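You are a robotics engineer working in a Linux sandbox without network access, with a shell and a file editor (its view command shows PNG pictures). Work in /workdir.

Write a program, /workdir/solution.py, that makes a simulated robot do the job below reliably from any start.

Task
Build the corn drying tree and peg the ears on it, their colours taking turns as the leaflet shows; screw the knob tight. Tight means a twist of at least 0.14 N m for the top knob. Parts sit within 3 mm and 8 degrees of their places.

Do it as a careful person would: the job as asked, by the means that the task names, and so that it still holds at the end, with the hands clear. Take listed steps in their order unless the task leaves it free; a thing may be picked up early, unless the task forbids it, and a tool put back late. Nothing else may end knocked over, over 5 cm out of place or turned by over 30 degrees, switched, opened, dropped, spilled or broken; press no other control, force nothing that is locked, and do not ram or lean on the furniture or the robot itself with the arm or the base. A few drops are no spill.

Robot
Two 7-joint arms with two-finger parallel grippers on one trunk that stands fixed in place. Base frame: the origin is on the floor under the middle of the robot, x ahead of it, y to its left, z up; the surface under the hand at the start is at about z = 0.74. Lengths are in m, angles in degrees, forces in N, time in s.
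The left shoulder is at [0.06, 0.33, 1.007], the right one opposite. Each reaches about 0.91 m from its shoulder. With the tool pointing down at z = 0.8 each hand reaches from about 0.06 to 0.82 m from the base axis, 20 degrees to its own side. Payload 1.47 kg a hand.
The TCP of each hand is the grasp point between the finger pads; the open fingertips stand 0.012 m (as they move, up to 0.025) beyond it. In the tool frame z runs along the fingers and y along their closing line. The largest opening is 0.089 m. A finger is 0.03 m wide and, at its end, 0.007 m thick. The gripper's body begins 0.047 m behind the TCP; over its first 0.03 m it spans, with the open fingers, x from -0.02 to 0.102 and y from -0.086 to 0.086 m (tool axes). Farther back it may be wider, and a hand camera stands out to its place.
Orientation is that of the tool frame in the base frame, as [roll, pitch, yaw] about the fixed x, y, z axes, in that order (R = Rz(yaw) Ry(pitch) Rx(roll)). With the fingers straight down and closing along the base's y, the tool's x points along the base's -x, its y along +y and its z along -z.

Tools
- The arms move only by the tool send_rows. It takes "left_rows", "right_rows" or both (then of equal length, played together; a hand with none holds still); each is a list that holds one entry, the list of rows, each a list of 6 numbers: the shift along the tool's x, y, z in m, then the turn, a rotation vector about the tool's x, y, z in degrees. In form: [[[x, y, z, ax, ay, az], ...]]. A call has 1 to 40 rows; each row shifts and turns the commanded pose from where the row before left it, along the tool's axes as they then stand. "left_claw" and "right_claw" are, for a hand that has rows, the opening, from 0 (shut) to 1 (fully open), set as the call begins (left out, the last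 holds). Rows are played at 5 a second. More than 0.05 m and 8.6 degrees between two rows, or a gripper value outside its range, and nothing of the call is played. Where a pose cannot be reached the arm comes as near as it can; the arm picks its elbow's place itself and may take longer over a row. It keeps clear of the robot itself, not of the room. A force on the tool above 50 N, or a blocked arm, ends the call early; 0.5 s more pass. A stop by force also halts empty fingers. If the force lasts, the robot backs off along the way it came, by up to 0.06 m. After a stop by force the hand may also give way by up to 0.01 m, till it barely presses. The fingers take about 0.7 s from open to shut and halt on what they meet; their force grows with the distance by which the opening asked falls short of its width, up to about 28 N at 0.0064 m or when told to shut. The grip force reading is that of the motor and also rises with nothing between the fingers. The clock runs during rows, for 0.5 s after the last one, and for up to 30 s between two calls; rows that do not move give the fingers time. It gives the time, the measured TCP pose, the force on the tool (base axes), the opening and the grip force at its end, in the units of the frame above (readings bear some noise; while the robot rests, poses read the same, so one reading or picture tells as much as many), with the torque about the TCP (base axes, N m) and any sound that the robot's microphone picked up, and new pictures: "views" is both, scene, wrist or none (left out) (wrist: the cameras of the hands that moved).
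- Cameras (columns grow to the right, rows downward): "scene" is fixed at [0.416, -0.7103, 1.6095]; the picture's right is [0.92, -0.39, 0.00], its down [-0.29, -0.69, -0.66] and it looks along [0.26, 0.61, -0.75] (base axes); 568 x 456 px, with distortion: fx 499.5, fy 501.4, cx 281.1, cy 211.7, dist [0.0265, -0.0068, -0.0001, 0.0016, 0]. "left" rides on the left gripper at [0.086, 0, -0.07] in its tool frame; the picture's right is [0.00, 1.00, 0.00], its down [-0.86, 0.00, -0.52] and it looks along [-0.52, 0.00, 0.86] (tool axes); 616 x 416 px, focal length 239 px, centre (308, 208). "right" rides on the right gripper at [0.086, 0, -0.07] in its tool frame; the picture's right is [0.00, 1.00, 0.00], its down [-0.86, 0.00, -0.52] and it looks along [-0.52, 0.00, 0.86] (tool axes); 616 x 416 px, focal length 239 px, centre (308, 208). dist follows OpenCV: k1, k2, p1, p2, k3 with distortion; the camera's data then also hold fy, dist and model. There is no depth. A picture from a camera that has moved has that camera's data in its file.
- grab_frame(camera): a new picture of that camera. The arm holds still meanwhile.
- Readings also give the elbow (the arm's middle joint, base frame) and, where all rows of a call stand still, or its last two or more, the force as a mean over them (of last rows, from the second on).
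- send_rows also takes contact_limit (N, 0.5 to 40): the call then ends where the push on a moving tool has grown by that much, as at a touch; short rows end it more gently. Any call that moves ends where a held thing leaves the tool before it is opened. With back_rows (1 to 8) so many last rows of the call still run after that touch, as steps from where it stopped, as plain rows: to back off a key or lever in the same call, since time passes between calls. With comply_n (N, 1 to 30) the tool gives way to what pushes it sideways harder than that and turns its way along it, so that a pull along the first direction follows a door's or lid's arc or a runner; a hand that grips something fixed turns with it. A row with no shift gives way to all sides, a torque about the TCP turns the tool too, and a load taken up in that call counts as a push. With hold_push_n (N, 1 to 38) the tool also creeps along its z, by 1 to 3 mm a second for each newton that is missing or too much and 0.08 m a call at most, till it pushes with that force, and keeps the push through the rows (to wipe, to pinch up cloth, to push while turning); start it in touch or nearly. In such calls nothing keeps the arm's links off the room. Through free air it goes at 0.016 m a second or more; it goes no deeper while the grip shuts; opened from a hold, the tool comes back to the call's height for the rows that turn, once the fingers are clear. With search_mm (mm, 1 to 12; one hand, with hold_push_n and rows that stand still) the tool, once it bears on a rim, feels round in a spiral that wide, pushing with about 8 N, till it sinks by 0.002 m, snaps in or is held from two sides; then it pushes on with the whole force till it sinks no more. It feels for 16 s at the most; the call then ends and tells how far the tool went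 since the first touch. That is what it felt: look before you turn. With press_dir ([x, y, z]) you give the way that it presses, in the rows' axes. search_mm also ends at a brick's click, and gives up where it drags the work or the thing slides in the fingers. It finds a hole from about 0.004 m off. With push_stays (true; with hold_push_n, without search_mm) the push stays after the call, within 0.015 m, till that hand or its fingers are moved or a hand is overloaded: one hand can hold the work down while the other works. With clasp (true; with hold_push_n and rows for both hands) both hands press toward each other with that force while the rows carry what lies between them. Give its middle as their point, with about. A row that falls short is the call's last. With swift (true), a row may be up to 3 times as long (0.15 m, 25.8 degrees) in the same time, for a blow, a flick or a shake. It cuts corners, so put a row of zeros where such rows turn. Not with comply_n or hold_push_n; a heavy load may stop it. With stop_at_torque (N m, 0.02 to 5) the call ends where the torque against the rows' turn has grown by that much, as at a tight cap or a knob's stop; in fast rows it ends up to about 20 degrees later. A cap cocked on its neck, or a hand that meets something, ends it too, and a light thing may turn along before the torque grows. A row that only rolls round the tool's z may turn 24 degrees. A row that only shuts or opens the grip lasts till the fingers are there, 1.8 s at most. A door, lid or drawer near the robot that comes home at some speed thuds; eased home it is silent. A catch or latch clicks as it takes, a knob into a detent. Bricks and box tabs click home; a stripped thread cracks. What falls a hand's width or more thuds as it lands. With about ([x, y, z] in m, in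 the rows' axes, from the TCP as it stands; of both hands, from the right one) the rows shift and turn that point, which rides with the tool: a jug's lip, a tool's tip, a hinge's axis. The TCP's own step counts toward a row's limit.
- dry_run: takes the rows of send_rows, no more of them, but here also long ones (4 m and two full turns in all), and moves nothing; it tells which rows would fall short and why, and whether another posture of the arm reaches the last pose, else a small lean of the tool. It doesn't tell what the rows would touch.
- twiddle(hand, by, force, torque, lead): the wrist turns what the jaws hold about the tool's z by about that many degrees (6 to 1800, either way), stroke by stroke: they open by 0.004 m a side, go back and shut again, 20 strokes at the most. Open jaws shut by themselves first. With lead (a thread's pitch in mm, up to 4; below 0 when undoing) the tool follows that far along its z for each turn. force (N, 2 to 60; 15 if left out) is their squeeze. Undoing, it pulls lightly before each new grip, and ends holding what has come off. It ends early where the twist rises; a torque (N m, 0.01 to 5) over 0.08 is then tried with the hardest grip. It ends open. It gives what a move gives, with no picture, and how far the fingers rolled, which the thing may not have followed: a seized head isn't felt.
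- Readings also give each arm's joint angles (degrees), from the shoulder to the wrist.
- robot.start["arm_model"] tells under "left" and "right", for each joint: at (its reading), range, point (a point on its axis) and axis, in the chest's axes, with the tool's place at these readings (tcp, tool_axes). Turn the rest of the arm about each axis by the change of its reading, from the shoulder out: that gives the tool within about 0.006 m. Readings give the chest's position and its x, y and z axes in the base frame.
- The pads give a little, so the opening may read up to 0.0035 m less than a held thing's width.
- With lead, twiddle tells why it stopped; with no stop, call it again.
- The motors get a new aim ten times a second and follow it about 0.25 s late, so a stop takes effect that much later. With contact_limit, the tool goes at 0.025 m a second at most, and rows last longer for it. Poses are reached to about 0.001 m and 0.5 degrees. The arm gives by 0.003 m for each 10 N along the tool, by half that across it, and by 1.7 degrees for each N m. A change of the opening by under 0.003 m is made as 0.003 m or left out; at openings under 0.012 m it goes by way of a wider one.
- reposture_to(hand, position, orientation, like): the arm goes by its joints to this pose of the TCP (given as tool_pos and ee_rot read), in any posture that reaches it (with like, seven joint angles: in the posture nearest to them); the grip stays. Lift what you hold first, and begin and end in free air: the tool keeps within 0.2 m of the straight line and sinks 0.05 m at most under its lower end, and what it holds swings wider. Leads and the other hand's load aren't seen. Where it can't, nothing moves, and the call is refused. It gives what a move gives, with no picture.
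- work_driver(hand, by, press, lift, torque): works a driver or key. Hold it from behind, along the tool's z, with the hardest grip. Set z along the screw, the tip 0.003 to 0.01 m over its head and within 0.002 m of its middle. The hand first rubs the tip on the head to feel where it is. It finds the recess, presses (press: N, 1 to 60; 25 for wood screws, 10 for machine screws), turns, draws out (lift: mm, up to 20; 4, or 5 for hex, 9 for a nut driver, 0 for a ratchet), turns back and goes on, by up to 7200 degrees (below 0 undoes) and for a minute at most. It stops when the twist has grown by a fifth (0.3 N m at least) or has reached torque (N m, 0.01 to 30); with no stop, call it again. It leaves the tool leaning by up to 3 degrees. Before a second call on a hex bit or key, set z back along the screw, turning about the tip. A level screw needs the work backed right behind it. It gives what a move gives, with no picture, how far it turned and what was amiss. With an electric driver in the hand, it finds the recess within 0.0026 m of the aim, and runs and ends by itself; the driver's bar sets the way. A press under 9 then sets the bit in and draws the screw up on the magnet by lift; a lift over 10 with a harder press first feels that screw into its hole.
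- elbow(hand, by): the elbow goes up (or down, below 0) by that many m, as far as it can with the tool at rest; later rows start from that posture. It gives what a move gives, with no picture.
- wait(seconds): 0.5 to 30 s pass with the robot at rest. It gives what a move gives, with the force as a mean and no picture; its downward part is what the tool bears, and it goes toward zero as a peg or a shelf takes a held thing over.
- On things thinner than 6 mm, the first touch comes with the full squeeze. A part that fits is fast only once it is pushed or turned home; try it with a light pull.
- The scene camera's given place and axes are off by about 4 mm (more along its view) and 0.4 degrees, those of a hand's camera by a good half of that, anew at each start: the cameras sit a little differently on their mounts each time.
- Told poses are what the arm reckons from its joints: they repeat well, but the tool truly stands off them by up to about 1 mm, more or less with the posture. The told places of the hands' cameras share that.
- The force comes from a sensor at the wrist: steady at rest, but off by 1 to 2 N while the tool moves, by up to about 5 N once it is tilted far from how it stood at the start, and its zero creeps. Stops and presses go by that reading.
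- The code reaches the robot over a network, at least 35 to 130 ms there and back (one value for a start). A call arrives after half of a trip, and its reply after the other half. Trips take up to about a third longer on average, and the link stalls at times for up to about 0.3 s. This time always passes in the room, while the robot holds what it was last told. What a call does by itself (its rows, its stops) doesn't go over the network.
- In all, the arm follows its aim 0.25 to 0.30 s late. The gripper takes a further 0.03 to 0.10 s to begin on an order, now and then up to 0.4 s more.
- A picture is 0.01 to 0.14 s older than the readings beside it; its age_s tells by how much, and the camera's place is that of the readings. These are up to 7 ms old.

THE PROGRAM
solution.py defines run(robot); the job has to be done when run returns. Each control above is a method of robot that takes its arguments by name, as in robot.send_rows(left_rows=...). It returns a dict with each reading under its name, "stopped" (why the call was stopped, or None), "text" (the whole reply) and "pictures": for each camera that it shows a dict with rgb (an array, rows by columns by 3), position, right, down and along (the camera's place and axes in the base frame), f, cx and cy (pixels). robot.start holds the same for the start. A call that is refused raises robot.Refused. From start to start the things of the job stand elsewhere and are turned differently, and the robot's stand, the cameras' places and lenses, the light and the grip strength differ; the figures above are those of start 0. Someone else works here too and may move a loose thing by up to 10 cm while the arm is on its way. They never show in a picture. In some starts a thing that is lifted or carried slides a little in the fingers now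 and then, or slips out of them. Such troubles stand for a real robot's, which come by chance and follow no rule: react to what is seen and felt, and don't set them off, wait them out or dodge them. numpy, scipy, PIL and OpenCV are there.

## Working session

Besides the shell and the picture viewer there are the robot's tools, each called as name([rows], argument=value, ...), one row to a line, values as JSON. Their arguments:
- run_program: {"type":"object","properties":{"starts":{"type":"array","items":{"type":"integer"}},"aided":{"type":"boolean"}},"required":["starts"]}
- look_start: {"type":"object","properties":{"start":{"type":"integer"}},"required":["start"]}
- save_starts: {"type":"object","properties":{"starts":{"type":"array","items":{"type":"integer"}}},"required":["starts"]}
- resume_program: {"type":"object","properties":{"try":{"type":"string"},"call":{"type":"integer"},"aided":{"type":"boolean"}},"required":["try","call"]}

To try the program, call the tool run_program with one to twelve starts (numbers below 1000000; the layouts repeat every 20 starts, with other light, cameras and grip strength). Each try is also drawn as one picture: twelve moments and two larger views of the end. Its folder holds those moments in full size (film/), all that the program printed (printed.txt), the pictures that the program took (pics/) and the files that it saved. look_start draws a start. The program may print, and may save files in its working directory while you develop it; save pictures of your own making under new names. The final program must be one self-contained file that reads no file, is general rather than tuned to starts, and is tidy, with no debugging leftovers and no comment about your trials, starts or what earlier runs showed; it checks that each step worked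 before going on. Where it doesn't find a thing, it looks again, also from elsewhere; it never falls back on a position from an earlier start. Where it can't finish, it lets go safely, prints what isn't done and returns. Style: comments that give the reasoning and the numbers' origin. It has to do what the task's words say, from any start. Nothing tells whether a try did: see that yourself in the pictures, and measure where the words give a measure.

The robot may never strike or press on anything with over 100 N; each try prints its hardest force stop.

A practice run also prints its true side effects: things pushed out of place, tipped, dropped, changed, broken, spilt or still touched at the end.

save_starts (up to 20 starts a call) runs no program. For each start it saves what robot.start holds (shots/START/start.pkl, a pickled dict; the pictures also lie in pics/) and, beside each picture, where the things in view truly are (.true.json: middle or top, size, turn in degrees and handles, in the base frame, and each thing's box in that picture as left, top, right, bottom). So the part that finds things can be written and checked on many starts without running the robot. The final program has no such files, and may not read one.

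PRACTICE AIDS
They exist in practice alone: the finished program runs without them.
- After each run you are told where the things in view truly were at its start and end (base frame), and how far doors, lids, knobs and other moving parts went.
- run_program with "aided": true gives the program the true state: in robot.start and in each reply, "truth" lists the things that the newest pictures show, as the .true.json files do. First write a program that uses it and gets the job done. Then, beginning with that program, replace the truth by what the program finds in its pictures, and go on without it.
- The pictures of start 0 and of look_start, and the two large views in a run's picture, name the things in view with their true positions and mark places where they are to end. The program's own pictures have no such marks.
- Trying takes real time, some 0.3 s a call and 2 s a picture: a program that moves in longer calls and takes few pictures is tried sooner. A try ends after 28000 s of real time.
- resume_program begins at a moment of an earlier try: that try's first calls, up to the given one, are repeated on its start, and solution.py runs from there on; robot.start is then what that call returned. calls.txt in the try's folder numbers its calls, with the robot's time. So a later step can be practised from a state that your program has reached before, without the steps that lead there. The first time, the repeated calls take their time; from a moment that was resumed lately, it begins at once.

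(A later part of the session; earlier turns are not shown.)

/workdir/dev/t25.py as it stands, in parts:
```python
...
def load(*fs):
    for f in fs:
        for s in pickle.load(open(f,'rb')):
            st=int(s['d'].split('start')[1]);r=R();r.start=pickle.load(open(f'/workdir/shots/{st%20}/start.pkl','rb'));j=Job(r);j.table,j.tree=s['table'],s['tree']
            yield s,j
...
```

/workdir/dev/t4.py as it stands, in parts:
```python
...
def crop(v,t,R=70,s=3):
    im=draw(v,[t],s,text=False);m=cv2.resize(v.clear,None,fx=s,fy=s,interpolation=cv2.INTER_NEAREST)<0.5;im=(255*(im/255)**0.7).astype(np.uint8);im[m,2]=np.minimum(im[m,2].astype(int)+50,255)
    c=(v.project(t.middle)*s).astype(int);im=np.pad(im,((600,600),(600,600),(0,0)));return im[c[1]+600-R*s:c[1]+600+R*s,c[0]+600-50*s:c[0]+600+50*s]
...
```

run_program(starts=[172,173,174,175,176,177,178,179,180,181])

```text
start 172: the program ran to its end; ended at 725 s after 209 calls; force stops 0; side effects: none; picture: runs/022_start172/film.png
truly, at the start (base frame, m): drying tree foot middle [0.676, -0.04, 0.827], turned 27.0 degrees; short spacer middle [0.448, -0.007, 0.754], turned -82.0 degrees; large peg wheel middle [0.526, -0.37, 0.758], turned -94.0 degrees; yellow corn ear middle [0.644, 0.183, 0.776], turned -118.0 degrees; red corn ear middle [0.411, 0.341, 0.772], turned -79.0 degrees; yellow corn ear middle [0.726, 0.364, 0.772], turned 104.0 degrees; red corn ear middle [0.411, 0.193, 0.772], turned -151.0 degrees; yellow corn ear middle [0.465, 0.154, 0.776], turned -90.0 degrees; red corn ear middle [0.595, 0.22, 0.776], turned -90.0 degrees; yellow corn ear middle [0.675, 0.248, 0.776], turned 149.0 degrees; red corn ear middle [0.595, 0.154, 0.776], turned -90.0 degrees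; long spacer middle [0.464, -0.119, 0.774], turned -82.0 degrees; small peg wheel middle [0.708, -0.383, 0.758], turned -94.0 degrees; purple corn ear middle [0.783, 0.258, 0.772], turned -154.0 degrees; cream corn ear middle [0.614, 0.383, 0.772], turned 137.0 degrees; purple corn ear middle [0.503, 0.219, 0.776], turned -148.0 degrees
truly, at the end (base frame, m): drying tree foot middle [0.654, -0.045, 0.827], turned 27.0 degrees; short spacer middle [0.654, -0.045, 0.767], turned -65.0 degrees; large peg wheel middle [0.654, -0.045, 0.791], turned -59.0 degrees; yellow corn ear middle [0.603, 0.039, 0.817], turned -145.0 degrees; red corn ear middle [0.677, 0.05, 0.817], turned -123.0 degrees; yellow corn ear middle [0.738, 0.005, 0.817], turned 112.0 degrees; red corn ear middle [0.559, -0.021, 0.817], turned 177.0 degrees; yellow corn ear middle [0.704, -0.128, 0.817], turned -46.0 degrees; red corn ear middle [0.63, -0.14, 0.817], turned -98.0 degrees; yellow corn ear middle [0.57, -0.095, 0.817], turned 85.0 degrees; red corn ear middle [0.749, -0.069, 0.817], turned -107.0 degrees; long spacer middle [0.654, -0.045, 0.833], turned -133.0 degrees; small peg wheel middle [0.654, -0.045, 0.877], turned -60.0 degrees; purple corn ear middle [0.711, -0.045, 0.903], turned -129.0 degrees; cream corn ear middle [0.682, 0.005, 0.903], turned 131.0 degrees; purple corn ear middle [0.625, 0.004, 0.903], turned -174.0 degrees
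Done: the tree is built, the knob is tight and all ears are pegged.

start 173: the program ran to its end; ended at 1075 s after 228 calls; force stops 0; side effects: none; picture: runs/022_start173/film.png
truly, at the start (base frame, m): drying tree foot middle [0.663, -0.002, 0.827], turned -24.0 degrees; short spacer middle [0.456, 0.016, 0.754], turned -85.0 degrees; large peg wheel middle [0.539, -0.293, 0.758], turned -92.0 degrees; yellow corn ear middle [0.784, 0.375, 0.772], turned -57.0 degrees; red corn ear middle [0.465, 0.27, 0.776], turned -90.0 degrees; yellow corn ear middle [0.728, 0.294, 0.776], turned 96.0 degrees; red corn ear middle [0.512, 0.414, 0.772], turned 38.0 degrees; yellow corn ear middle [0.465, 0.204, 0.776], turned -90.0 degrees; red corn ear middle [0.595, 0.27, 0.776], turned -90.0 degrees; yellow corn ear middle [0.661, 0.411, 0.772], turned 126.0 degrees; red corn ear middle [0.616, 0.21, 0.776], turned -168.0 degrees; long spacer middle [0.467, -0.096, 0.774], turned -85.0 degrees; small peg wheel middle [0.721, -0.3, 0.758], turned -92.0 degrees; purple corn ear middle [0.784, 0.243, 0.772], turned 147.0 degrees; cream corn ear middle [0.572, 0.44, 0.772], turned -162.0 degrees; purple corn ear middle [0.531, 0.289, 0.776], turned -95.0 degrees
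truly, at the end (base frame, m): drying tree foot middle [0.643, -0.011, 0.827], turned -24.0 degrees; short spacer middle [0.643, -0.011, 0.767], turned -29.0 degrees; large peg wheel middle [0.643, -0.011, 0.791], turned -15.0 degrees; yellow corn ear middle [0.593, 0.074, 0.817], turned -94.0 degrees; red corn ear middle [0.548, 0.015, 0.817], turned -148.0 degrees; yellow corn ear middle [0.558, -0.059, 0.817], turned 64.0 degrees; red corn ear middle [0.668, 0.084, 0.817], turned 6.0 degrees; yellow corn ear middle [0.691, -0.096, 0.817], turned -54.0 degrees; red corn ear middle [0.617, -0.105, 0.817], turned -88.0 degrees; yellow corn ear middle [0.727, 0.039, 0.817], turned 82.0 degrees; red corn ear middle [0.737, -0.036, 0.817], turned 118.0 degrees; long spacer middle [0.57, -0.019, 0.765], turned -95.0 degrees; small peg wheel middle [0.721, -0.3, 0.758], turned -92.0 degrees; purple corn ear middle [0.784, 0.243, 0.772], turned 147.0 degrees; cream corn ear middle [0.572, 0.44, 0.772], turned -162.0 degrees; purple corn ear middle [0.53, 0.289, 0.776], turned -95.0 degrees
Mishap: the right hand was stopped: stopped in row 10 (right hand): the held thing left the tool; the commanded pose is now the measured one
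Mishap: no long spacer is to be seen
Mishap: no long spacer is to be seen
Mishap: no long spacer is to be seen
Mishap: no long spacer is to be seen
Mishap: no long spacer is to be seen
Not done: the tree lacks 1 x long spacer, 1 x small wheel, 1 x washer, 1 x knob, 3 x purple ear, 3 x cream ear
Not done: the knob is not tight.

start 174: the program ran to its end; ended at 704 s after 187 calls; force stops 0; side effects: none; picture: runs/022_start174/film.png
truly, at the start (base frame, m): drying tree foot middle [0.589, 0.016, 0.827], turned 177.0 degrees; short spacer middle [0.405, 0.063, 0.754], turned -85.0 degrees; large peg wheel middle [0.492, -0.237, 0.758], turned -92.0 degrees; yellow corn ear middle [0.655, 0.461, 0.772], turned -126.0 degrees; red corn ear middle [0.375, 0.458, 0.772], turned -129.0 degrees; yellow corn ear middle [0.734, 0.381, 0.772], turned 5.0 degrees; red corn ear middle [0.415, 0.386, 0.776], turned -90.0 degrees; yellow corn ear middle [0.415, 0.254, 0.776], turned -90.0 degrees; red corn ear middle [0.543, 0.272, 0.776], turned -147.0 degrees; yellow corn ear middle [0.59, 0.34, 0.776], turned -1.0 degrees; red corn ear middle [0.692, 0.241, 0.776], turned 176.0 degrees; long spacer middle [0.415, -0.049, 0.774], turned -85.0 degrees; small peg wheel middle [0.674, -0.242, 0.758], turned -92.0 degrees; purple corn ear middle [0.64, 0.328, 0.776], turned -27.0 degrees; cream corn ear middle [0.545, 0.386, 0.776], turned -90.0 degrees; purple corn ear middle [0.478, 0.478, 0.772], turned 32.0 degrees
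truly, at the end (base frame, m): drying tree foot middle [0.588, 0.016, 0.827], turned 177.0 degrees; short spacer middle [0.588, 0.016, 0.767], turned -84.0 degrees; large peg wheel middle [0.588, 0.016, 0.791], turned -75.0 degrees; yellow corn ear middle [0.683, 0.042, 0.817], turned -160.0 degrees; red corn ear middle [0.638, 0.102, 0.817], turned -153.0 degrees; yellow corn ear middle [0.564, 0.112, 0.817], turned -21.0 degrees; red corn ear middle [0.539, -0.068, 0.817], turned -136.0 degrees; yellow corn ear middle [0.613, -0.078, 0.817], turned -125.0 degrees; red corn ear middle [0.504, 0.066, 0.817], turned 141.0 degrees; yellow corn ear middle [0.493, -0.008, 0.817], turned -33.0 degrees; red corn ear middle [0.673, -0.033, 0.817], turned 133.0 degrees; long spacer middle [0.588, 0.016, 0.833], turned -121.0 degrees; small peg wheel middle [0.588, 0.016, 0.877], turned -75.0 degrees; purple corn ear middle [0.533, 0.031, 0.903], turned -67.0 degrees; cream corn ear middle [0.572, 0.072, 0.903], turned -116.0 degrees; purple corn ear middle [0.629, 0.057, 0.903], turned 28.0 degrees
Done: the tree is built, the knob is tight and all ears are pegged.

start 175: the program ran to its end; ended at 716 s after 199 calls; force stops 0; side effects: none; picture: runs/022_start175/film.png
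truly, at the start (base frame, m): drying tree foot middle [0.625, -0.066, 0.827], turned -36.0 degrees; short spacer middle [0.441, -0.041, 0.754], turned -94.0 degrees; large peg wheel middle [0.538, -0.36, 0.758], turned -90.0 degrees; yellow corn ear middle [0.781, 0.297, 0.772], turned -179.0 degrees; red corn ear middle [0.469, 0.376, 0.772], turned 59.0 degrees; yellow corn ear middle [0.729, 0.304, 0.776], turned 110.0 degrees; red corn ear middle [0.495, 0.242, 0.776], turned -165.0 degrees; yellow corn ear middle [0.448, 0.139, 0.776], turned 148.0 degrees; red corn ear middle [0.595, 0.22, 0.776], turned -90.0 degrees; yellow corn ear middle [0.663, 0.312, 0.776], turned -173.0 degrees; red corn ear middle [0.595, 0.154, 0.776], turned -90.0 degrees; long spacer middle [0.434, -0.154, 0.774], turned -94.0 degrees; small peg wheel middle [0.72, -0.36, 0.758], turned -90.0 degrees; purple corn ear middle [0.709, 0.228, 0.776], turned 53.0 degrees; cream corn ear middle [0.65, 0.252, 0.776], turned 60.0 degrees; purple corn ear middle [0.528, 0.383, 0.772], turned -31.0 degrees
truly, at the end (base frame, m): drying tree foot middle [0.625, -0.066, 0.827], turned -36.0 degrees; large peg wheel middle [0.625, -0.066, 0.791], turned -61.0 degrees; yellow corn ear middle [0.578, 0.021, 0.817], turned 155.0 degrees; red corn ear middle [0.653, 0.029, 0.817], turned 34.0 degrees; yellow corn ear middle [0.711, -0.018, 0.817], turned 70.0 degrees; red corn ear middle [0.532, -0.038, 0.817], turned 140.0 degrees; yellow corn ear middle [0.672, -0.151, 0.817], turned 112.0 degrees; red corn ear middle [0.598, -0.16, 0.817], turned -105.0 degrees; yellow corn ear middle [0.54, -0.112, 0.817], turned 102.0 degrees; red corn ear middle [0.719, -0.093, 0.817], turned -107.0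 degrees; long spacer middle [0.625, -0.066, 0.833], turned -101.0 degrees; small peg wheel middle [0.625, -0.066, 0.877], turned -63.0 degrees; purple corn ear middle [0.599, -0.015, 0.903], turned 26.0 degrees; cream corn ear middle [0.656, -0.017, 0.903], turned 23.0 degrees; purple corn ear middle [0.683, -0.069, 0.903], turned -118.0 degrees; cream corn ear middle [0.651, -0.117, 0.903], turned -158.0 degrees
Done: the tree is built, the knob is tight and all ears are pegged.

start 176: the program ran to its end; ended at 712 s after 199 calls; force stops 0; side effects: none; picture: runs/022_start176/film.png
truly, at the start (base frame, m): drying tree foot middle [0.729, -0.082, 0.827], turned -29.0 degrees; short spacer middle [0.499, -0.055, 0.754], turned -83.0 degrees; large peg wheel middle [0.588, -0.36, 0.758], turned -90.0 degrees; yellow corn ear middle [0.774, 0.36, 0.772], turned -152.0 degrees; red corn ear middle [0.558, 0.287, 0.776], turned -146.0 degrees; yellow corn ear middle [0.83, 0.29, 0.772], turned -25.0 degrees; red corn ear middle [0.454, 0.169, 0.772], turned -43.0 degrees; yellow corn ear middle [0.515, 0.154, 0.776], turned -90.0 degrees; red corn ear middle [0.761, 0.297, 0.776], turned -138.0 degrees; yellow corn ear middle [0.71, 0.286, 0.776], turned -90.0 degrees; red corn ear middle [0.683, 0.157, 0.776], turned -92.0 degrees; long spacer middle [0.512, -0.167, 0.774], turned -83.0 degrees; small peg wheel middle [0.77, -0.36, 0.758], turned -90.0 degrees; purple corn ear middle [0.834, 0.361, 0.772], turned 94.0 degrees; cream corn ear middle [0.644, 0.386, 0.772], turned -157.0 degrees; purple corn ear middle [0.549, 0.382, 0.772], turned 82.0 degrees
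truly, at the end (base frame, m): drying tree foot middle [0.659, -0.054, 0.827], turned -32.0 degrees; large peg wheel middle [0.659, -0.054, 0.791], turned -25.0 degrees; yellow corn ear middle [0.625, 0.038, 0.817], turned 152.0 degrees; red corn ear middle [0.617, -0.143, 0.817], turned 127.0 degrees; yellow corn ear middle [0.751, -0.02, 0.817], turned -58.0 degrees; red corn ear middle [0.57, -0.013, 0.817], turned -87.0 degrees; yellow corn ear middle [0.693, -0.146, 0.817], turned -165.0 degrees; red corn ear middle [0.7, 0.035, 0.817], turned -153.0 degrees; yellow corn ear middle [0.567, -0.088, 0.817], turned -154.0 degrees; red corn ear middle [0.747, -0.095, 0.817], turned -87.0 degrees; long spacer middle [0.659, -0.054, 0.833], turned -127.0 degrees; small peg wheel middle [0.659, -0.054, 0.877], turned -42.0 degrees; purple corn ear middle [0.714, -0.036, 0.903], turned 77.0 degrees; cream corn ear middle [0.671, 0.003, 0.903], turned 157.0 degrees; purple corn ear middle [0.615, -0.015, 0.903], turned -6.0 degrees; cream corn ear middle [0.701, -0.092, 0.903], turned 19.0 degrees
Done: the tree is built, the knob is tight and all ears are pegged.

start 177: the program ran to its end; ended at 729 s after 202 calls; force stops 0; side effects: none; picture: runs/022_start177/film.png
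truly, at the start (base frame, m): drying tree foot middle [0.684, -0.128, 0.827], turned 5.0 degrees; short spacer middle [0.447, -0.061, 0.754], turned -81.0 degrees; large peg wheel middle [0.539, -0.428, 0.758], turned -91.0 degrees; yellow corn ear middle [0.71, 0.117, 0.776], turned 141.0 degrees; red corn ear middle [0.578, 0.164, 0.776], turned 163.0 degrees; yellow corn ear middle [0.777, 0.231, 0.772], turned -66.0 degrees; red corn ear middle [0.421, 0.323, 0.772], turned 104.0 degrees; yellow corn ear middle [0.465, 0.104, 0.776], turned -90.0 degrees; red corn ear middle [0.782, 0.129, 0.772], turned 162.0 degrees; yellow corn ear middle [0.66, 0.236, 0.776], turned -90.0 degrees; red corn ear middle [0.607, 0.091, 0.776], turned -146.0 degrees; long spacer middle [0.466, -0.172, 0.774], turned -81.0 degrees; small peg wheel middle [0.721, -0.43, 0.758], turned -91.0 degrees; purple corn ear middle [0.72, 0.258, 0.776], turned -91.0 degrees; cream corn ear middle [0.624, 0.313, 0.772], turned -107.0 degrees; purple corn ear middle [0.511, 0.18, 0.776], turned 55.0 degrees
truly, at the end (base frame, m): drying tree foot middle [0.627, -0.094, 0.827], turned 13.0 degrees; short spacer middle [0.627, -0.094, 0.767], turned -87.0 degrees; large peg wheel middle [0.627, -0.094, 0.791], turned -54.0 degrees; yellow corn ear middle [0.684, -0.172, 0.817], turned 94.0 degrees; red corn ear middle [0.53, -0.078, 0.817], turned 120.0 degrees; yellow corn ear middle [0.707, -0.036, 0.817], turned -90.0 degrees; red corn ear middle [0.643, 0.004, 0.817], turned 76.0 degrees; yellow corn ear middle [0.57, -0.013, 0.817], turned -98.0 degrees; red corn ear middle [0.611, -0.19, 0.817], turned 178.0 degrees; yellow corn ear middle [0.547, -0.15, 0.817], turned -122.0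 degrees; red corn ear middle [0.723, -0.109, 0.817], turned -93.0 degrees; long spacer middle [0.627, -0.094, 0.833], turned -54.0 degrees; small peg wheel middle [0.627, -0.094, 0.877], turned -55.0 degrees; purple corn ear middle [0.684, -0.089, 0.903], turned -57.0 degrees; cream corn ear middle [0.651, -0.042, 0.903], turned -164.0 degrees; purple corn ear middle [0.594, -0.046, 0.903], turned 27.0 degrees
Done: the tree is built, the knob is tight and all ears are pegged.

start 178: the program ran to its end; ended at 773 s after 211 calls; force stops 0; side effects: none; picture: runs/022_start178/film.png
truly, at the start (base frame, m): drying tree foot middle [0.602, -0.139, 0.827], turned 7.0 degrees; short spacer middle [0.402, -0.06, 0.754], turned -85.0 degrees; large peg wheel middle [0.493, -0.417, 0.758], turned -90.0 degrees; yellow corn ear middle [0.713, 0.311, 0.772], turned 167.0 degrees; red corn ear middle [0.482, 0.261, 0.776], turned -77.0 degrees; yellow corn ear middle [0.73, 0.228, 0.772], turned 136.0 degrees; red corn ear middle [0.535, 0.216, 0.776], turned 9.0 degrees; yellow corn ear middle [0.415, 0.104, 0.776], turned -90.0 degrees; red corn ear middle [0.545, 0.17, 0.776], turned -90.0 degrees; yellow corn ear middle [0.54, 0.327, 0.772], turned 28.0 degrees; red corn ear middle [0.522, 0.095, 0.776], turned 160.0 degrees; long spacer middle [0.411, -0.172, 0.774], turned -85.0 degrees; small peg wheel middle [0.675, -0.418, 0.758], turned -90.0 degrees; purple corn ear middle [0.673, 0.211, 0.776], turned 18.0 degrees; cream corn ear middle [0.613, 0.299, 0.772], turned 159.0 degrees; purple corn ear middle [0.368, 0.293, 0.772], turned 146.0 degrees
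truly, at the end (base frame, m): drying tree foot middle [0.59, -0.132, 0.827], turned 9.0 degrees; short spacer middle [0.59, -0.132, 0.767], turned -66.0 degrees; large peg wheel middle [0.59, -0.132, 0.791], turned -54.0 degrees; yellow corn ear middle [0.669, -0.075, 0.817], turned 133.0 degrees; red corn ear middle [0.605, -0.035, 0.817], turned -106.0 degrees; yellow corn ear middle [0.51, -0.188, 0.817], turned 92.0 degrees; red corn ear middle [0.493, -0.116, 0.817], turned 5.0 degrees; yellow corn ear middle [0.647, -0.211, 0.817], turned -140.0 degrees; red corn ear middle [0.686, -0.148, 0.817], turned -73.0 degrees; yellow corn ear middle [0.532, -0.052, 0.817], turned 1.0 degrees; red corn ear middle [0.574, -0.228, 0.817], turned 158.0 degrees; long spacer middle [0.59, -0.132, 0.833], turned -130.0 degrees; small peg wheel middle [0.59, -0.132, 0.877], turned -52.0 degrees; purple corn ear middle [0.554, -0.087, 0.903], turned -7.0 degrees; cream corn ear middle [0.612, -0.079, 0.903], turned 164.0 degrees; purple corn ear middle [0.647, -0.124, 0.903], turned 84.0 degrees
Mishap: the fingers did not close on the small wheel
Done: the tree is built, the knob is tight and all ears are pegged.

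start 179: the program ran to its end; ended at 730 s after 204 calls; force stops 0; side effects: none; picture: runs/022_start179/film.png
truly, at the start (base frame, m): drying tree foot middle [0.718, -0.088, 0.827], turned -58.0 degrees; short spacer middle [0.504, -0.059, 0.754], turned -99.0 degrees; large peg wheel middle [0.588, -0.41, 0.758], turned -90.0 degrees; yellow corn ear middle [0.826, 0.259, 0.772], turned 23.0 degrees; red corn ear middle [0.562, 0.196, 0.776], turned 85.0 degrees; yellow corn ear middle [0.765, 0.296, 0.772], turned -158.0 degrees; red corn ear middle [0.626, 0.173, 0.776], turned -125.0 degrees; yellow corn ear middle [0.515, 0.104, 0.776], turned -90.0 degrees; red corn ear middle [0.832, 0.16, 0.772], turned -102.0 degrees; yellow corn ear middle [0.666, 0.312, 0.772], turned -78.0 degrees; red corn ear middle [0.714, 0.078, 0.776], turned 50.0 degrees; long spacer middle [0.486, -0.171, 0.774], turned -99.0 degrees; small peg wheel middle [0.77, -0.41, 0.758], turned -90.0 degrees; purple corn ear middle [0.762, 0.144, 0.776], turned -29.0 degrees; cream corn ear middle [0.693, 0.258, 0.776], turned -166.0 degrees; purple corn ear middle [0.461, 0.264, 0.772], turned -67.0 degrees
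truly, at the end (base frame, m): drying tree foot middle [0.654, -0.056, 0.827], turned -62.0 degrees; large peg wheel middle [0.654, -0.056, 0.791], turned -25.0 degrees; yellow corn ear middle [0.745, -0.022, 0.817], turned -1.0 degrees; red corn ear middle [0.613, -0.145, 0.817], turned 9.0 degrees; yellow corn ear middle [0.619, 0.036, 0.817], turned 176.0 degrees; red corn ear middle [0.694, 0.033, 0.817], turned -127.0 degrees; yellow corn ear middle [0.688, -0.147, 0.817], turned -114.0 degrees; red corn ear middle [0.564, -0.015, 0.817], turned -107.0 degrees; yellow corn ear middle [0.562, -0.09, 0.817], turned -101.0 degrees; red corn ear middle [0.743, -0.097, 0.817], turned 78.0 degrees; long spacer middle [0.653, -0.056, 0.833], turned -73.0 degrees; small peg wheel middle [0.654, -0.056, 0.877], turned -40.0 degrees; purple corn ear middle [0.61, -0.019, 0.903], turned -46.0 degrees; cream corn ear middle [0.664, 0.0, 0.903], turned 180.0 degrees; purple corn ear middle [0.709, -0.036, 0.903], turned -1.0 degrees; cream corn ear middle [0.6, -0.075, 0.903], turned -151.0 degrees
Done: the tree is built, the knob is tight and all ears are pegged.

start 180: the program ran to its end; ended at 683 s after 186 calls; force stops 0; side effects: none; picture: runs/022_start180/film.png
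truly, at the start (base frame, m): drying tree foot middle [0.616, -0.098, 0.827], turned -176.0 degrees; short spacer middle [0.448, -0.064, 0.754], turned -91.0 degrees; large peg wheel middle [0.538, -0.357, 0.758], turned -91.0 degrees; yellow corn ear middle [0.78, 0.364, 0.772], turned 71.0 degrees; red corn ear middle [0.514, 0.212, 0.776], turned -110.0 degrees; yellow corn ear middle [0.781, 0.256, 0.772], turned 32.0 degrees; red corn ear middle [0.444, 0.369, 0.772], turned -14.0 degrees; yellow corn ear middle [0.462, 0.127, 0.776], turned 112.0 degrees; red corn ear middle [0.595, 0.22, 0.776], turned -90.0 degrees; yellow corn ear middle [0.627, 0.386, 0.772], turned 38.0 degrees; red corn ear middle [0.595, 0.154, 0.776], turned -90.0 degrees; long spacer middle [0.445, -0.177, 0.774], turned -91.0 degrees; small peg wheel middle [0.72, -0.36, 0.758], turned -91.0 degrees; purple corn ear middle [0.784, 0.196, 0.772], turned -3.0 degrees; cream corn ear middle [0.634, 0.295, 0.776], turned 119.0 degrees; purple corn ear middle [0.513, 0.278, 0.776], turned -67.0 degrees
truly, at the end (base frame, m): drying tree foot middle [0.616, -0.098, 0.827], turned -176.0 degrees; large peg wheel middle [0.616, -0.098, 0.791], turned -71.0 degrees; yellow corn ear middle [0.709, -0.065, 0.817], turned 69.0 degrees; red corn ear middle [0.528, -0.055, 0.817], turned -154.0 degrees; yellow corn ear middle [0.649, -0.19, 0.817], turned -3.0 degrees; red corn ear middle [0.659, -0.009, 0.817], turned -108.0 degrees; yellow corn ear middle [0.584, -0.005, 0.817], turned 107.0 degrees; red corn ear middle [0.574, -0.185, 0.817], turned -115.0 degrees; yellow corn ear middle [0.524, -0.13, 0.817], turned -17.0 degrees; red corn ear middle [0.704, -0.139, 0.817], turned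 -106.0 degrees; long spacer middle [0.616, -0.098, 0.833], turned -142.0 degrees; small peg wheel middle [0.616, -0.098, 0.877], turned -41.0 degrees; purple corn ear middle [0.67, -0.079, 0.903], turned 22.0 degrees; cream corn ear middle [0.626, -0.041, 0.903], turned 124.0 degrees; purple corn ear middle [0.572, -0.06, 0.903], turned -113.0 degrees; cream corn ear middle [0.561, -0.117, 0.903], turned 111.0 degrees
Done: the tree is built, the knob is tight and all ears are pegged.

start 181: the program ran to its end; ended at 732 s after 199 calls; force stops 0; side effects: none; picture: runs/022_start181/film.png
truly, at the start (base frame, m): drying tree foot middle [0.68, 0.007, 0.827], turned 148.0 degrees; short spacer middle [0.498, 0.063, 0.754], turned -86.0 degrees; large peg wheel middle [0.593, -0.278, 0.758], turned -90.0 degrees; yellow corn ear middle [0.775, 0.386, 0.776], turned -90.0 degrees; red corn ear middle [0.626, 0.319, 0.776], turned 145.0 degrees; yellow corn ear middle [0.71, 0.32, 0.776], turned -90.0 degrees; red corn ear middle [0.471, 0.476, 0.772], turned -1.0 degrees; yellow corn ear middle [0.515, 0.254, 0.776], turned -90.0 degrees; red corn ear middle [0.816, 0.452, 0.772], turned -130.0 degrees; yellow corn ear middle [0.68, 0.464, 0.772], turned 134.0 degrees; red corn ear middle [0.645, 0.254, 0.776], turned -90.0 degrees; long spacer middle [0.505, -0.05, 0.774], turned -86.0 degrees; small peg wheel middle [0.775, -0.277, 0.758], turned -90.0 degrees; purple corn ear middle [0.774, 0.292, 0.776], turned -3.0 degrees; cream corn ear middle [0.645, 0.386, 0.776], turned -90.0 degrees; purple corn ear middle [0.535, 0.398, 0.776], turned -142.0 degrees
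truly, at the end (base frame, m): drying tree foot middle [0.656, -0.029, 0.827], turned 148.0 degrees; short spacer middle [0.655, -0.029, 0.767], turned -53.0 degrees; large peg wheel middle [0.655, -0.029, 0.791], turned -34.0 degrees; yellow corn ear middle [0.636, 0.067, 0.817], turned -119.0 degrees; red corn ear middle [0.573, 0.025, 0.817], turned 21.0 degrees; yellow corn ear middle [0.559, -0.048, 0.817], turned -135.0 degrees; red corn ear middle [0.601, -0.11, 0.817], turned -117.0 degrees; yellow corn ear middle [0.674, -0.125, 0.817], turned -57.0 degrees; red corn ear middle [0.71, 0.053, 0.817], turned -176.0 degrees; yellow corn ear middle [0.752, -0.01, 0.817], turned 159.0 degrees; red corn ear middle [0.737, -0.083, 0.817], turned -58.0 degrees; long spacer middle [0.656, -0.029, 0.833], turned -63.0 degrees; small peg wheel middle [0.656, -0.029, 0.877], turned -79.0 degrees; purple corn ear middle [0.601, -0.01, 0.903], turned -28.0 degrees; cream corn ear middle [0.613, -0.067, 0.903], turned -155.0 degrees; purple corn ear middle [0.699, 0.009, 0.903], turned 104.0 degrees
Done: the tree is built, the knob is tight and all ears are pegged.
```

View /workdir/runs/022_start173/film.png

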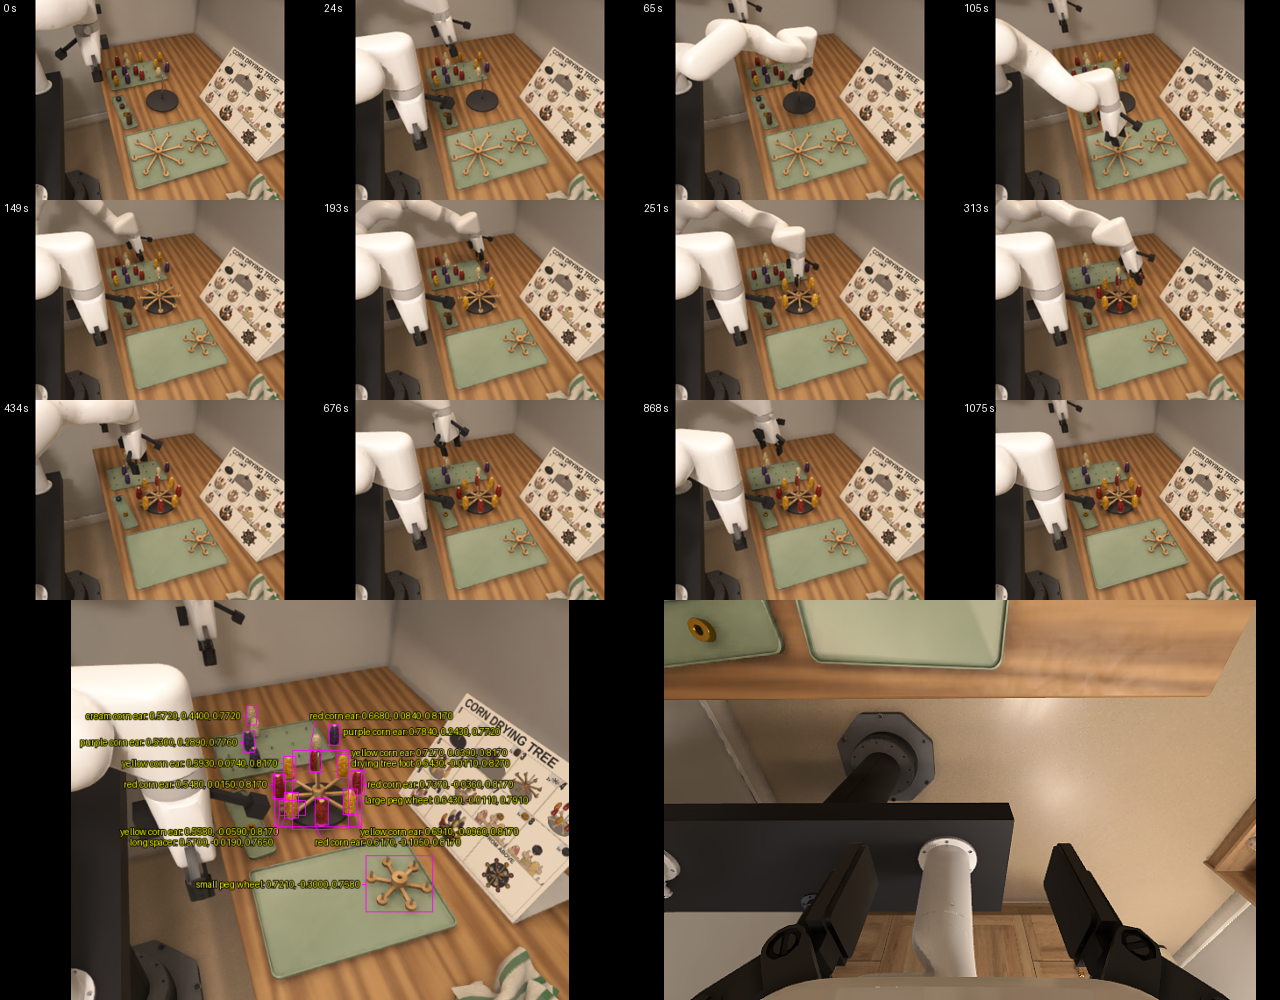

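```bash
cd /workdir; ls runs/022_start173/pics | grep png | sed -n 38,56p | tr '\n' ' '; sed -n 100,122p runs/022_start173/calls.txt | tr '\n' ';'
```

```text
125_left.png 126_left.png 129_left.png 134_left.png 136_right.png 140_right.png 141_right.png 142_right.png 143_right.png 147_left.png 148_left.png 149_left.png 150_left.png 152_left.png 153_left.png 155_right.png 156_right.png 157_right.png 158_right.png 100 309.3 s send_rows;101 313.3 s send_rows;102 316.1 s send_rows;103 320.0 s send_rows;104 321.1 s send_rows;105 322.7 s send_rows;106 327.4 s send_rows;107 330.9 s send_rows;108 334.5 s send_rows;109 335.5 s send_rows;110 338.0 s send_rows;111 340.3 s send_rows;112 343.3 s send_rows;113 346.2 s send_rows;114 348.3 s send_rows;115 349.7 s elbow;116 352.8 s send_rows;117 355.7 s send_rows;118 358.7 s send_rows;119 382.1 s send_rows;120 385.1 s send_rows;121 388.0 s send_rows;122 390.9 s send_rows;
```

```bash
cd /workdir && ls runs/022_start173/pics | grep png | sed -n 28,46p | tr '\n' ' '; cat runs/022_start173/pics/140_right.json | head -c 600; cat > dev/crop.py <<'E'
# crop.py run x y z R scale cols names...
import sys,json,numpy as np
from PIL import Image,ImageDraw
run=sys.argv[1];p=np.array(list(map(float,sys.argv[2:5])));R=int(sys.argv[5]);s=float(sys.argv[6]);cols=int(sys.argv[7]);ims=[]
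for n in sys.argv[8:]:
    j=json.load(open(f'/workdir/runs/{run}/pics/{n}.json'));im=Image.open(f'/workdir/runs/{run}/pics/{n}.png').convert('RGB')
    d=p-j['position'];z=d@j['along'];u=j['cx']+j['f']*(d@j['right'])/z;v=j['cy']+j['f']*(d@j['down'])/z
    c=im.crop((int(u-R),int(v-R),int(u+R),int(v+R))).resize((int(2*R*s),)*2,Image.BICUBIC).point(lambda x:255*(x/255)**0.8);ImageDraw.Draw(c).text((3,3),n);ims.append(c)
w=ims[0].width;o=Image.new('RGB',(w*cols,w*((len(ims)+cols-1)//cols)))
for i,c in enumerate(ims):o.paste(c,(i%cols*w,i//cols*w))
o.save('/workdir/v/a.png')
E
python3 dev/crop.py 022_start173 0.58 -0.019 0.765 100 2 3 $(ls runs/022_start173/pics | grep png | sed 's/.png//' | awk -F_ '$1>=140 && $1<=156' | head -9)
```

```text
090_left.png 096_left.png 097_left.png 101_left.png 106_left.png 107_left.png 110_left.png 115_left.png 116_left.png 120_left.png 125_left.png 126_left.png 129_left.png 134_left.png 136_right.png 140_right.png 141_right.png 142_right.png 143_right.png {"position": [0.6991, 0.0233, 1.0726], "right": [0.503, -0.8643, 0.0026], "down": [-0.8157, -0.4738, 0.3319], "along": [-0.2855, -0.169, -0.9434], "f": 239.2, "cx": 308.0, "cy": 208.0, "age_s": 0.042}
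```

View /workdir/v/a.png

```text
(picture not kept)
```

```bash
cd /workdir && ls runs | sed 's/_.*//' | uniq -c | tr '\n' ' '; echo; for f in $(grep -l "left the tool\|slipped out" runs/*/printed.txt); do d=$(dirname $f); echo "$d: $(grep -h -A1 'left the tool\|slipped out' $f | sed 's/Mishap: the \(left\|right\) hand was stopped: stopped in//; s/: the held.*//' | head -3 | tr '\n' '|' | cut -c1-110) ... $(grep -h -i 'done' $f | head -1 | cut -c1-40)"; [ -f $d/trace.txt ] && grep -B3 "left the tool" $d/trace.txt | grep -v "^##\|^--" | grep -v "^ " | cut -c1-110 | tail -2; done
```

```text
      1 002       1 003       1 004       1 005       4 006       4 007      12 008       1 009      12 010       8 011      10 012      12 013       6 014      12 015      10 016       8 017       1 018       1 019       1 020       1 021      10 022 
runs/008_start30:  row 4 (left hand)|Mishap: the fingers did not close on the small wheel| ... Done: the tree is built, the knob is tig
286.1 l insist/add/pick/set_opening [403.7 -35.7 801.7] h-45 t0 w25.2 F[-0.5  0.2  0.8] Tz0.0 q[44, 20, 2, 121
287.8 l line_up/travel/go/move [428.4 -29.1 893.9] h-43 t0 w0.0 F[-0.6  0.5  0.4] Tz0.0 q[42, 13, 2, 113, 0, 5
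runs/010_start35:  row 7 (right hand)|Done: the tree is built, the knob is tight and all ears are pegged.| ... Done: the tree is built, the knob is tig
88.5 r insist/add/pick/set_opening [ 538.8 -359.1  779.1] h0 t0 w32.0 F[-0.1  0.   0. ] Tz0.01 q[10, 20, -14, 
90.7 r line_up/travel/go/move [ 571.8 -244.5  922.1] h12 t0 w0.0 F[-0.3  0.2  0.1] Tz0.0 q[18, 12, -9, 110, 2,
runs/011_start65: Mishap: the short spacer slipped out of the fingers|DROP yellow ear [0.71 0.05 0.9 ] 140.3|--| ... Done: the tree is built, the knob is tig
520.3 r insist/add/pick/set_opening [403.  -15.2 770.1] h45 t0 w23.6 F[ 0.4 -0.4  0.4] Tz0.0 q[14, 21, 28, 129
521.6 r travel/go/_move1/move [421.7 -17.2 854.5] h44 t0 w0.0 F[ 0.4 -0.5  0. ] Tz0.0 q[10, 12, 32, 124, -8, 4
runs/011_start69:  row 4 (right hand)|Mishap: the fingers did not close on the small wheel| row 8 (right hand)| ... Not done: still to go on the tree: yello
605.8 r insist/add/pick/set_opening [ 642.5 -476.5  778.8] h-21 t-0 w30.8 F[0.1 0.1 0. ] Tz-0.01 q[-26, 39, 14
608.2 r travel/go/_move1/move [ 623.1 -320.1  914.7] h-4 t0 w0.0 F[ 0.   0.3 -0.3] Tz-0.01 q[-18, 22, 22, 99, 
runs/011_start74:  row 11 (left hand)|Mishap: the short spacer is no longer where it was| ... Not done: still to go on the tree: short
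66.3 l insist/add/pick/set_opening [403.5  62.2 777.2] h-45 t0 w25.5 F[0.  0.1 0.2] Tz0.0 q[40, 14, -2, 136, 1
68.9 l travel/go/_move1/move [589.4  15.6 975.5] h-30 t-0 w0.0 F[ 0.4 -0.1  0.3] Tz-0.01 q[37, 30, -9, 76, 5, 
runs/012_start86:  row 5 (right hand)|DROP long spacer [0.6  0.05 0.98] 248.8| ... Not done: still to go on the tree: yello
178.0 r insist/add/pick/set_opening [ 438.9 -310.   778.5] h-0 t0 w31.8 F[-0.3 -0.1  0.1] Tz0.03 q[10, 5, -7, 
179.5 r travel/go/_move1/move [ 452.7 -278.1  868. ] h4 t0 w0.0 F[ 0.3 -0.5 -0.2] Tz0.0 q[12, -5, -4, 141, -1,
runs/014_start106:  row 5 (right hand)|DROP small wheel [ 0.61 -0.17  0.91] 406.7| ... Not done: the tree lacks 1 x washer, 1 x
129.9 r take/pick/grip/set_opening [ 530.1 -104.6  790.2] h68 t12 w30.7 F[0.  0.4 0. ] Tz0.02 q[38, 22, -14, 1
131.4 r travel/go/_move1/move [538.3 -85.6 902.8] h65 t12 w0.0 F[ 0.3  0.2 -0.4] Tz0.0 q[42, 12, -18, 117, 16,
runs/015_start131:  row 5 (right hand)|Done: the tree is built, the knob is tight and all ears are pegged.| ... Done: the tree is built, the knob is tig
351.2 r take/pick/grip/set_opening [ 336.5 -159.4  770.4] h35 t-0 w23.6 F[-0.2 -0.4  0.2] Tz0.0 q[23, -2, 9, 1
353.1 r line_up/travel/go/move [ 385.2 -152.1  870.9] h32 t-0 w0.0 F[-0.2 -0.2  0. ] Tz-0.01 q[21, -11, 7, 145
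runs/016_start133:  row 11 (right hand)|DROP knob [0.47 0.06 0.87] 393.4| ... Not done: the tree lacks 4 x yellow ear,
325.8 r take/pick/grip/set_opening [468.4 -60.3 772.5] h-15 t12 w23.7 F[0.  0.  0.6] Tz-0.01 q[-8, 27, 44, 127
328.5 r travel/go/_move1/move [630.9 -15.5 964.7] h27 t12 w0.0 F[0.  0.2 0.2] Tz-0.01 q[-11, 40, 57, 82, -38, 
runs/016_start135:  row 5 (right hand)|DROP long spacer [ 0.46 -0.14  0.88] 210.1| ... Not done: the tree lacks 4 x yellow ear,
137.3 r take/pick/grip/set_opening [ 558.7 -293.7  785.1] h6 t0 w31.9 F[0.8 0.9 1.8] Tz-0.02 q[40, 27, -37, 12
138.9 r travel/go/_move1/move [ 569.8 -257.6  888.7] h10 t-0 w0.0 F[ 0.   0.  -0.6] Tz0.0 q[48, 18, -43, 113, 
runs/016_start136:  row 4 (right hand)|DROP knob [ 0.52 -0.01  0.88] 421.0| ... Not done: the tree lacks 4 x yellow ear,
358.6 r take/pick/grip/set_opening [ 518.3 -101.5  772.9] h-5 t12 w23.0 F[-0.5 -0.1  1. ] Tz0.02 q[33, 22, -6,
360.0 r travel/go/_move1/move [528. -98. 862.] h-2 t12 w0.0 F[ 0.6 -0.5 -0.1] Tz0.02 q[32, 12, -4, 125, -9, 34
runs/017_start147:  row 4 (right hand)|DROP long spacer [ 0.44 -0.03  0.9 ] 159.3| ... Not done: the tree lacks 4 x yellow ear,
90.9 r take/pick/grip/set_opening [ 488.  -260.   779.2] h15 t0 w30.8 F[-0.3 -0.1  0.4] Tz0.02 q[18, 13, -9, 1
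92.3 r travel/go/_move1/move [ 490.8 -248.1  860. ] h16 t-0 w0.0 F[0.2 0.1 0. ] Tz0.01 q[20, 3, -9, 133, 1, 45
runs/022_start173:  row 10 (right hand)|Mishap: no long spacer is to be seen| ... Not done: the tree lacks 1 x long spacer
```

```bash
cd /workdir; cat dev/data.py | head -70
```

```text
import sys,pickle,json,glob,os,time
sys.path.insert(0,'/workdir');sys.path.insert(0,'/workdir/dev')
os.system(f'cat /workdir/src/*.py > /tmp/lib{os.getpid()}; cmp -s /tmp/lib{os.getpid()} /workdir/lib_dev.py || cp /tmp/lib{os.getpid()} /workdir/lib_dev.py; rm /tmp/lib{os.getpid()}')
from lib_dev import *
import lib_dev
from PIL import Image
from mont import mont
np.set_printoptions(precision=3,suppress=True,linewidth=200)
def shot(n):
    s=pickle.load(open(f'/workdir/shots/{n}/start.pkl','rb'));out={};truth={}
    for f in glob.glob(f'/workdir/shots/{n}/pics/*.true.json'):
        j=json.load(open(f))
        for t in (j['things'] if isinstance(j,dict) else j): truth[t['name']]=t
    for side in('left','right'):
        v=View(s['pictures'][side],s[side+'_gripper_width'],np.zeros(3));v.rgb=np.array(s['pictures'][side]['rgb']);v.side=side;out[side]=v
    return out,truth
def runlog(d,fresh=False,only=None):
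    d=d if os.path.isdir(d) else sorted(glob.glob('/workdir/runs/'+d))[-1]
    log=pickle.load(open(d+'/log.pkl','rb'));files={s:sorted(glob.glob(f'{d}/pics/*_{s}.png'),key=lambda f:int(os.path.basename(f).split('_')[0])) for s in('left','right')}
    mounts={s:np.zeros(3) for s in files};views=[]
    for i,e in enumerate(log):
        f=files[e['side']].pop(0)
        if only is not None and i not in only: views.append(None);continue
        rgb=np.array(Image.open(f).convert('RGB'))
        v=View({**e['pic'],'rgb':rgb},e['opening'],mounts[e['side']] if fresh else e['mount'][:3]);v.rgb=rgb;v.side=e['side'];v.e=e;v.index=i;v.file=f;views.append(v)
    return views
def draw(v,things,s=1,col=(0,255,255),im=None,text=True):
    im=cv2.resize(v.rgb,None,fx=s,fy=s,interpolation=cv2.INTER_CUBIC) if im is None else im
    for t in things:
        e=edges_of(t,v) if isinstance(t,Thing) else t
        p=(v.project(e[:,0])+0.5)*s-0.5
        for q in p:
            x,y=int(round(q[0])),int(round(q[1]))
            if 0<=x<im.shape[1] and 0<=y<im.shape[0]: im[y:y+(2 if s>=3 else 1),x:x+(2 if s>=3 else 1)]=col
        if text and isinstance(t,Thing) and np.abs(p).max()<1e4: cv2.putText(im,f'{t.name[:3]}{t.score:.2f}'.replace('0.','.'),tuple(int(a) for a in p.max(0)),0,0.35,col,1)
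    return im
NAMES={'drying tree foot':'foot','short spacer':'short spacer','long spacer':'long spacer','large peg wheel':'large wheel','small peg wheel':'small wheel','brass collar':'washer','top knob':'knob'}
def tothing(t):
    n=t['name'];b=np.array([*t['centre'][:2],t['foot_top_z'][0]])
    if 'corn ear' in n: return Thing('ear',b,colour=n.split()[0])
    if n in NAMES: return Thing(NAMES[n],b,yaw=t['yaw'])
def truths(lst):
    out=[]
    for t in lst:
        x=tothing(t)
        if x and not any(o.kind==x.kind and apart(o.base,x.base)<0.005 for o in out): out.append(x)
    return out
def shottruth(n):
    l=[]
    for f in glob.glob(f'/workdir/shots/{n}/pics/*.true.json'):
        j=json.load(open(f));l+=(j['things'] if isinstance(j,dict) else j)
    return truths(l)
```

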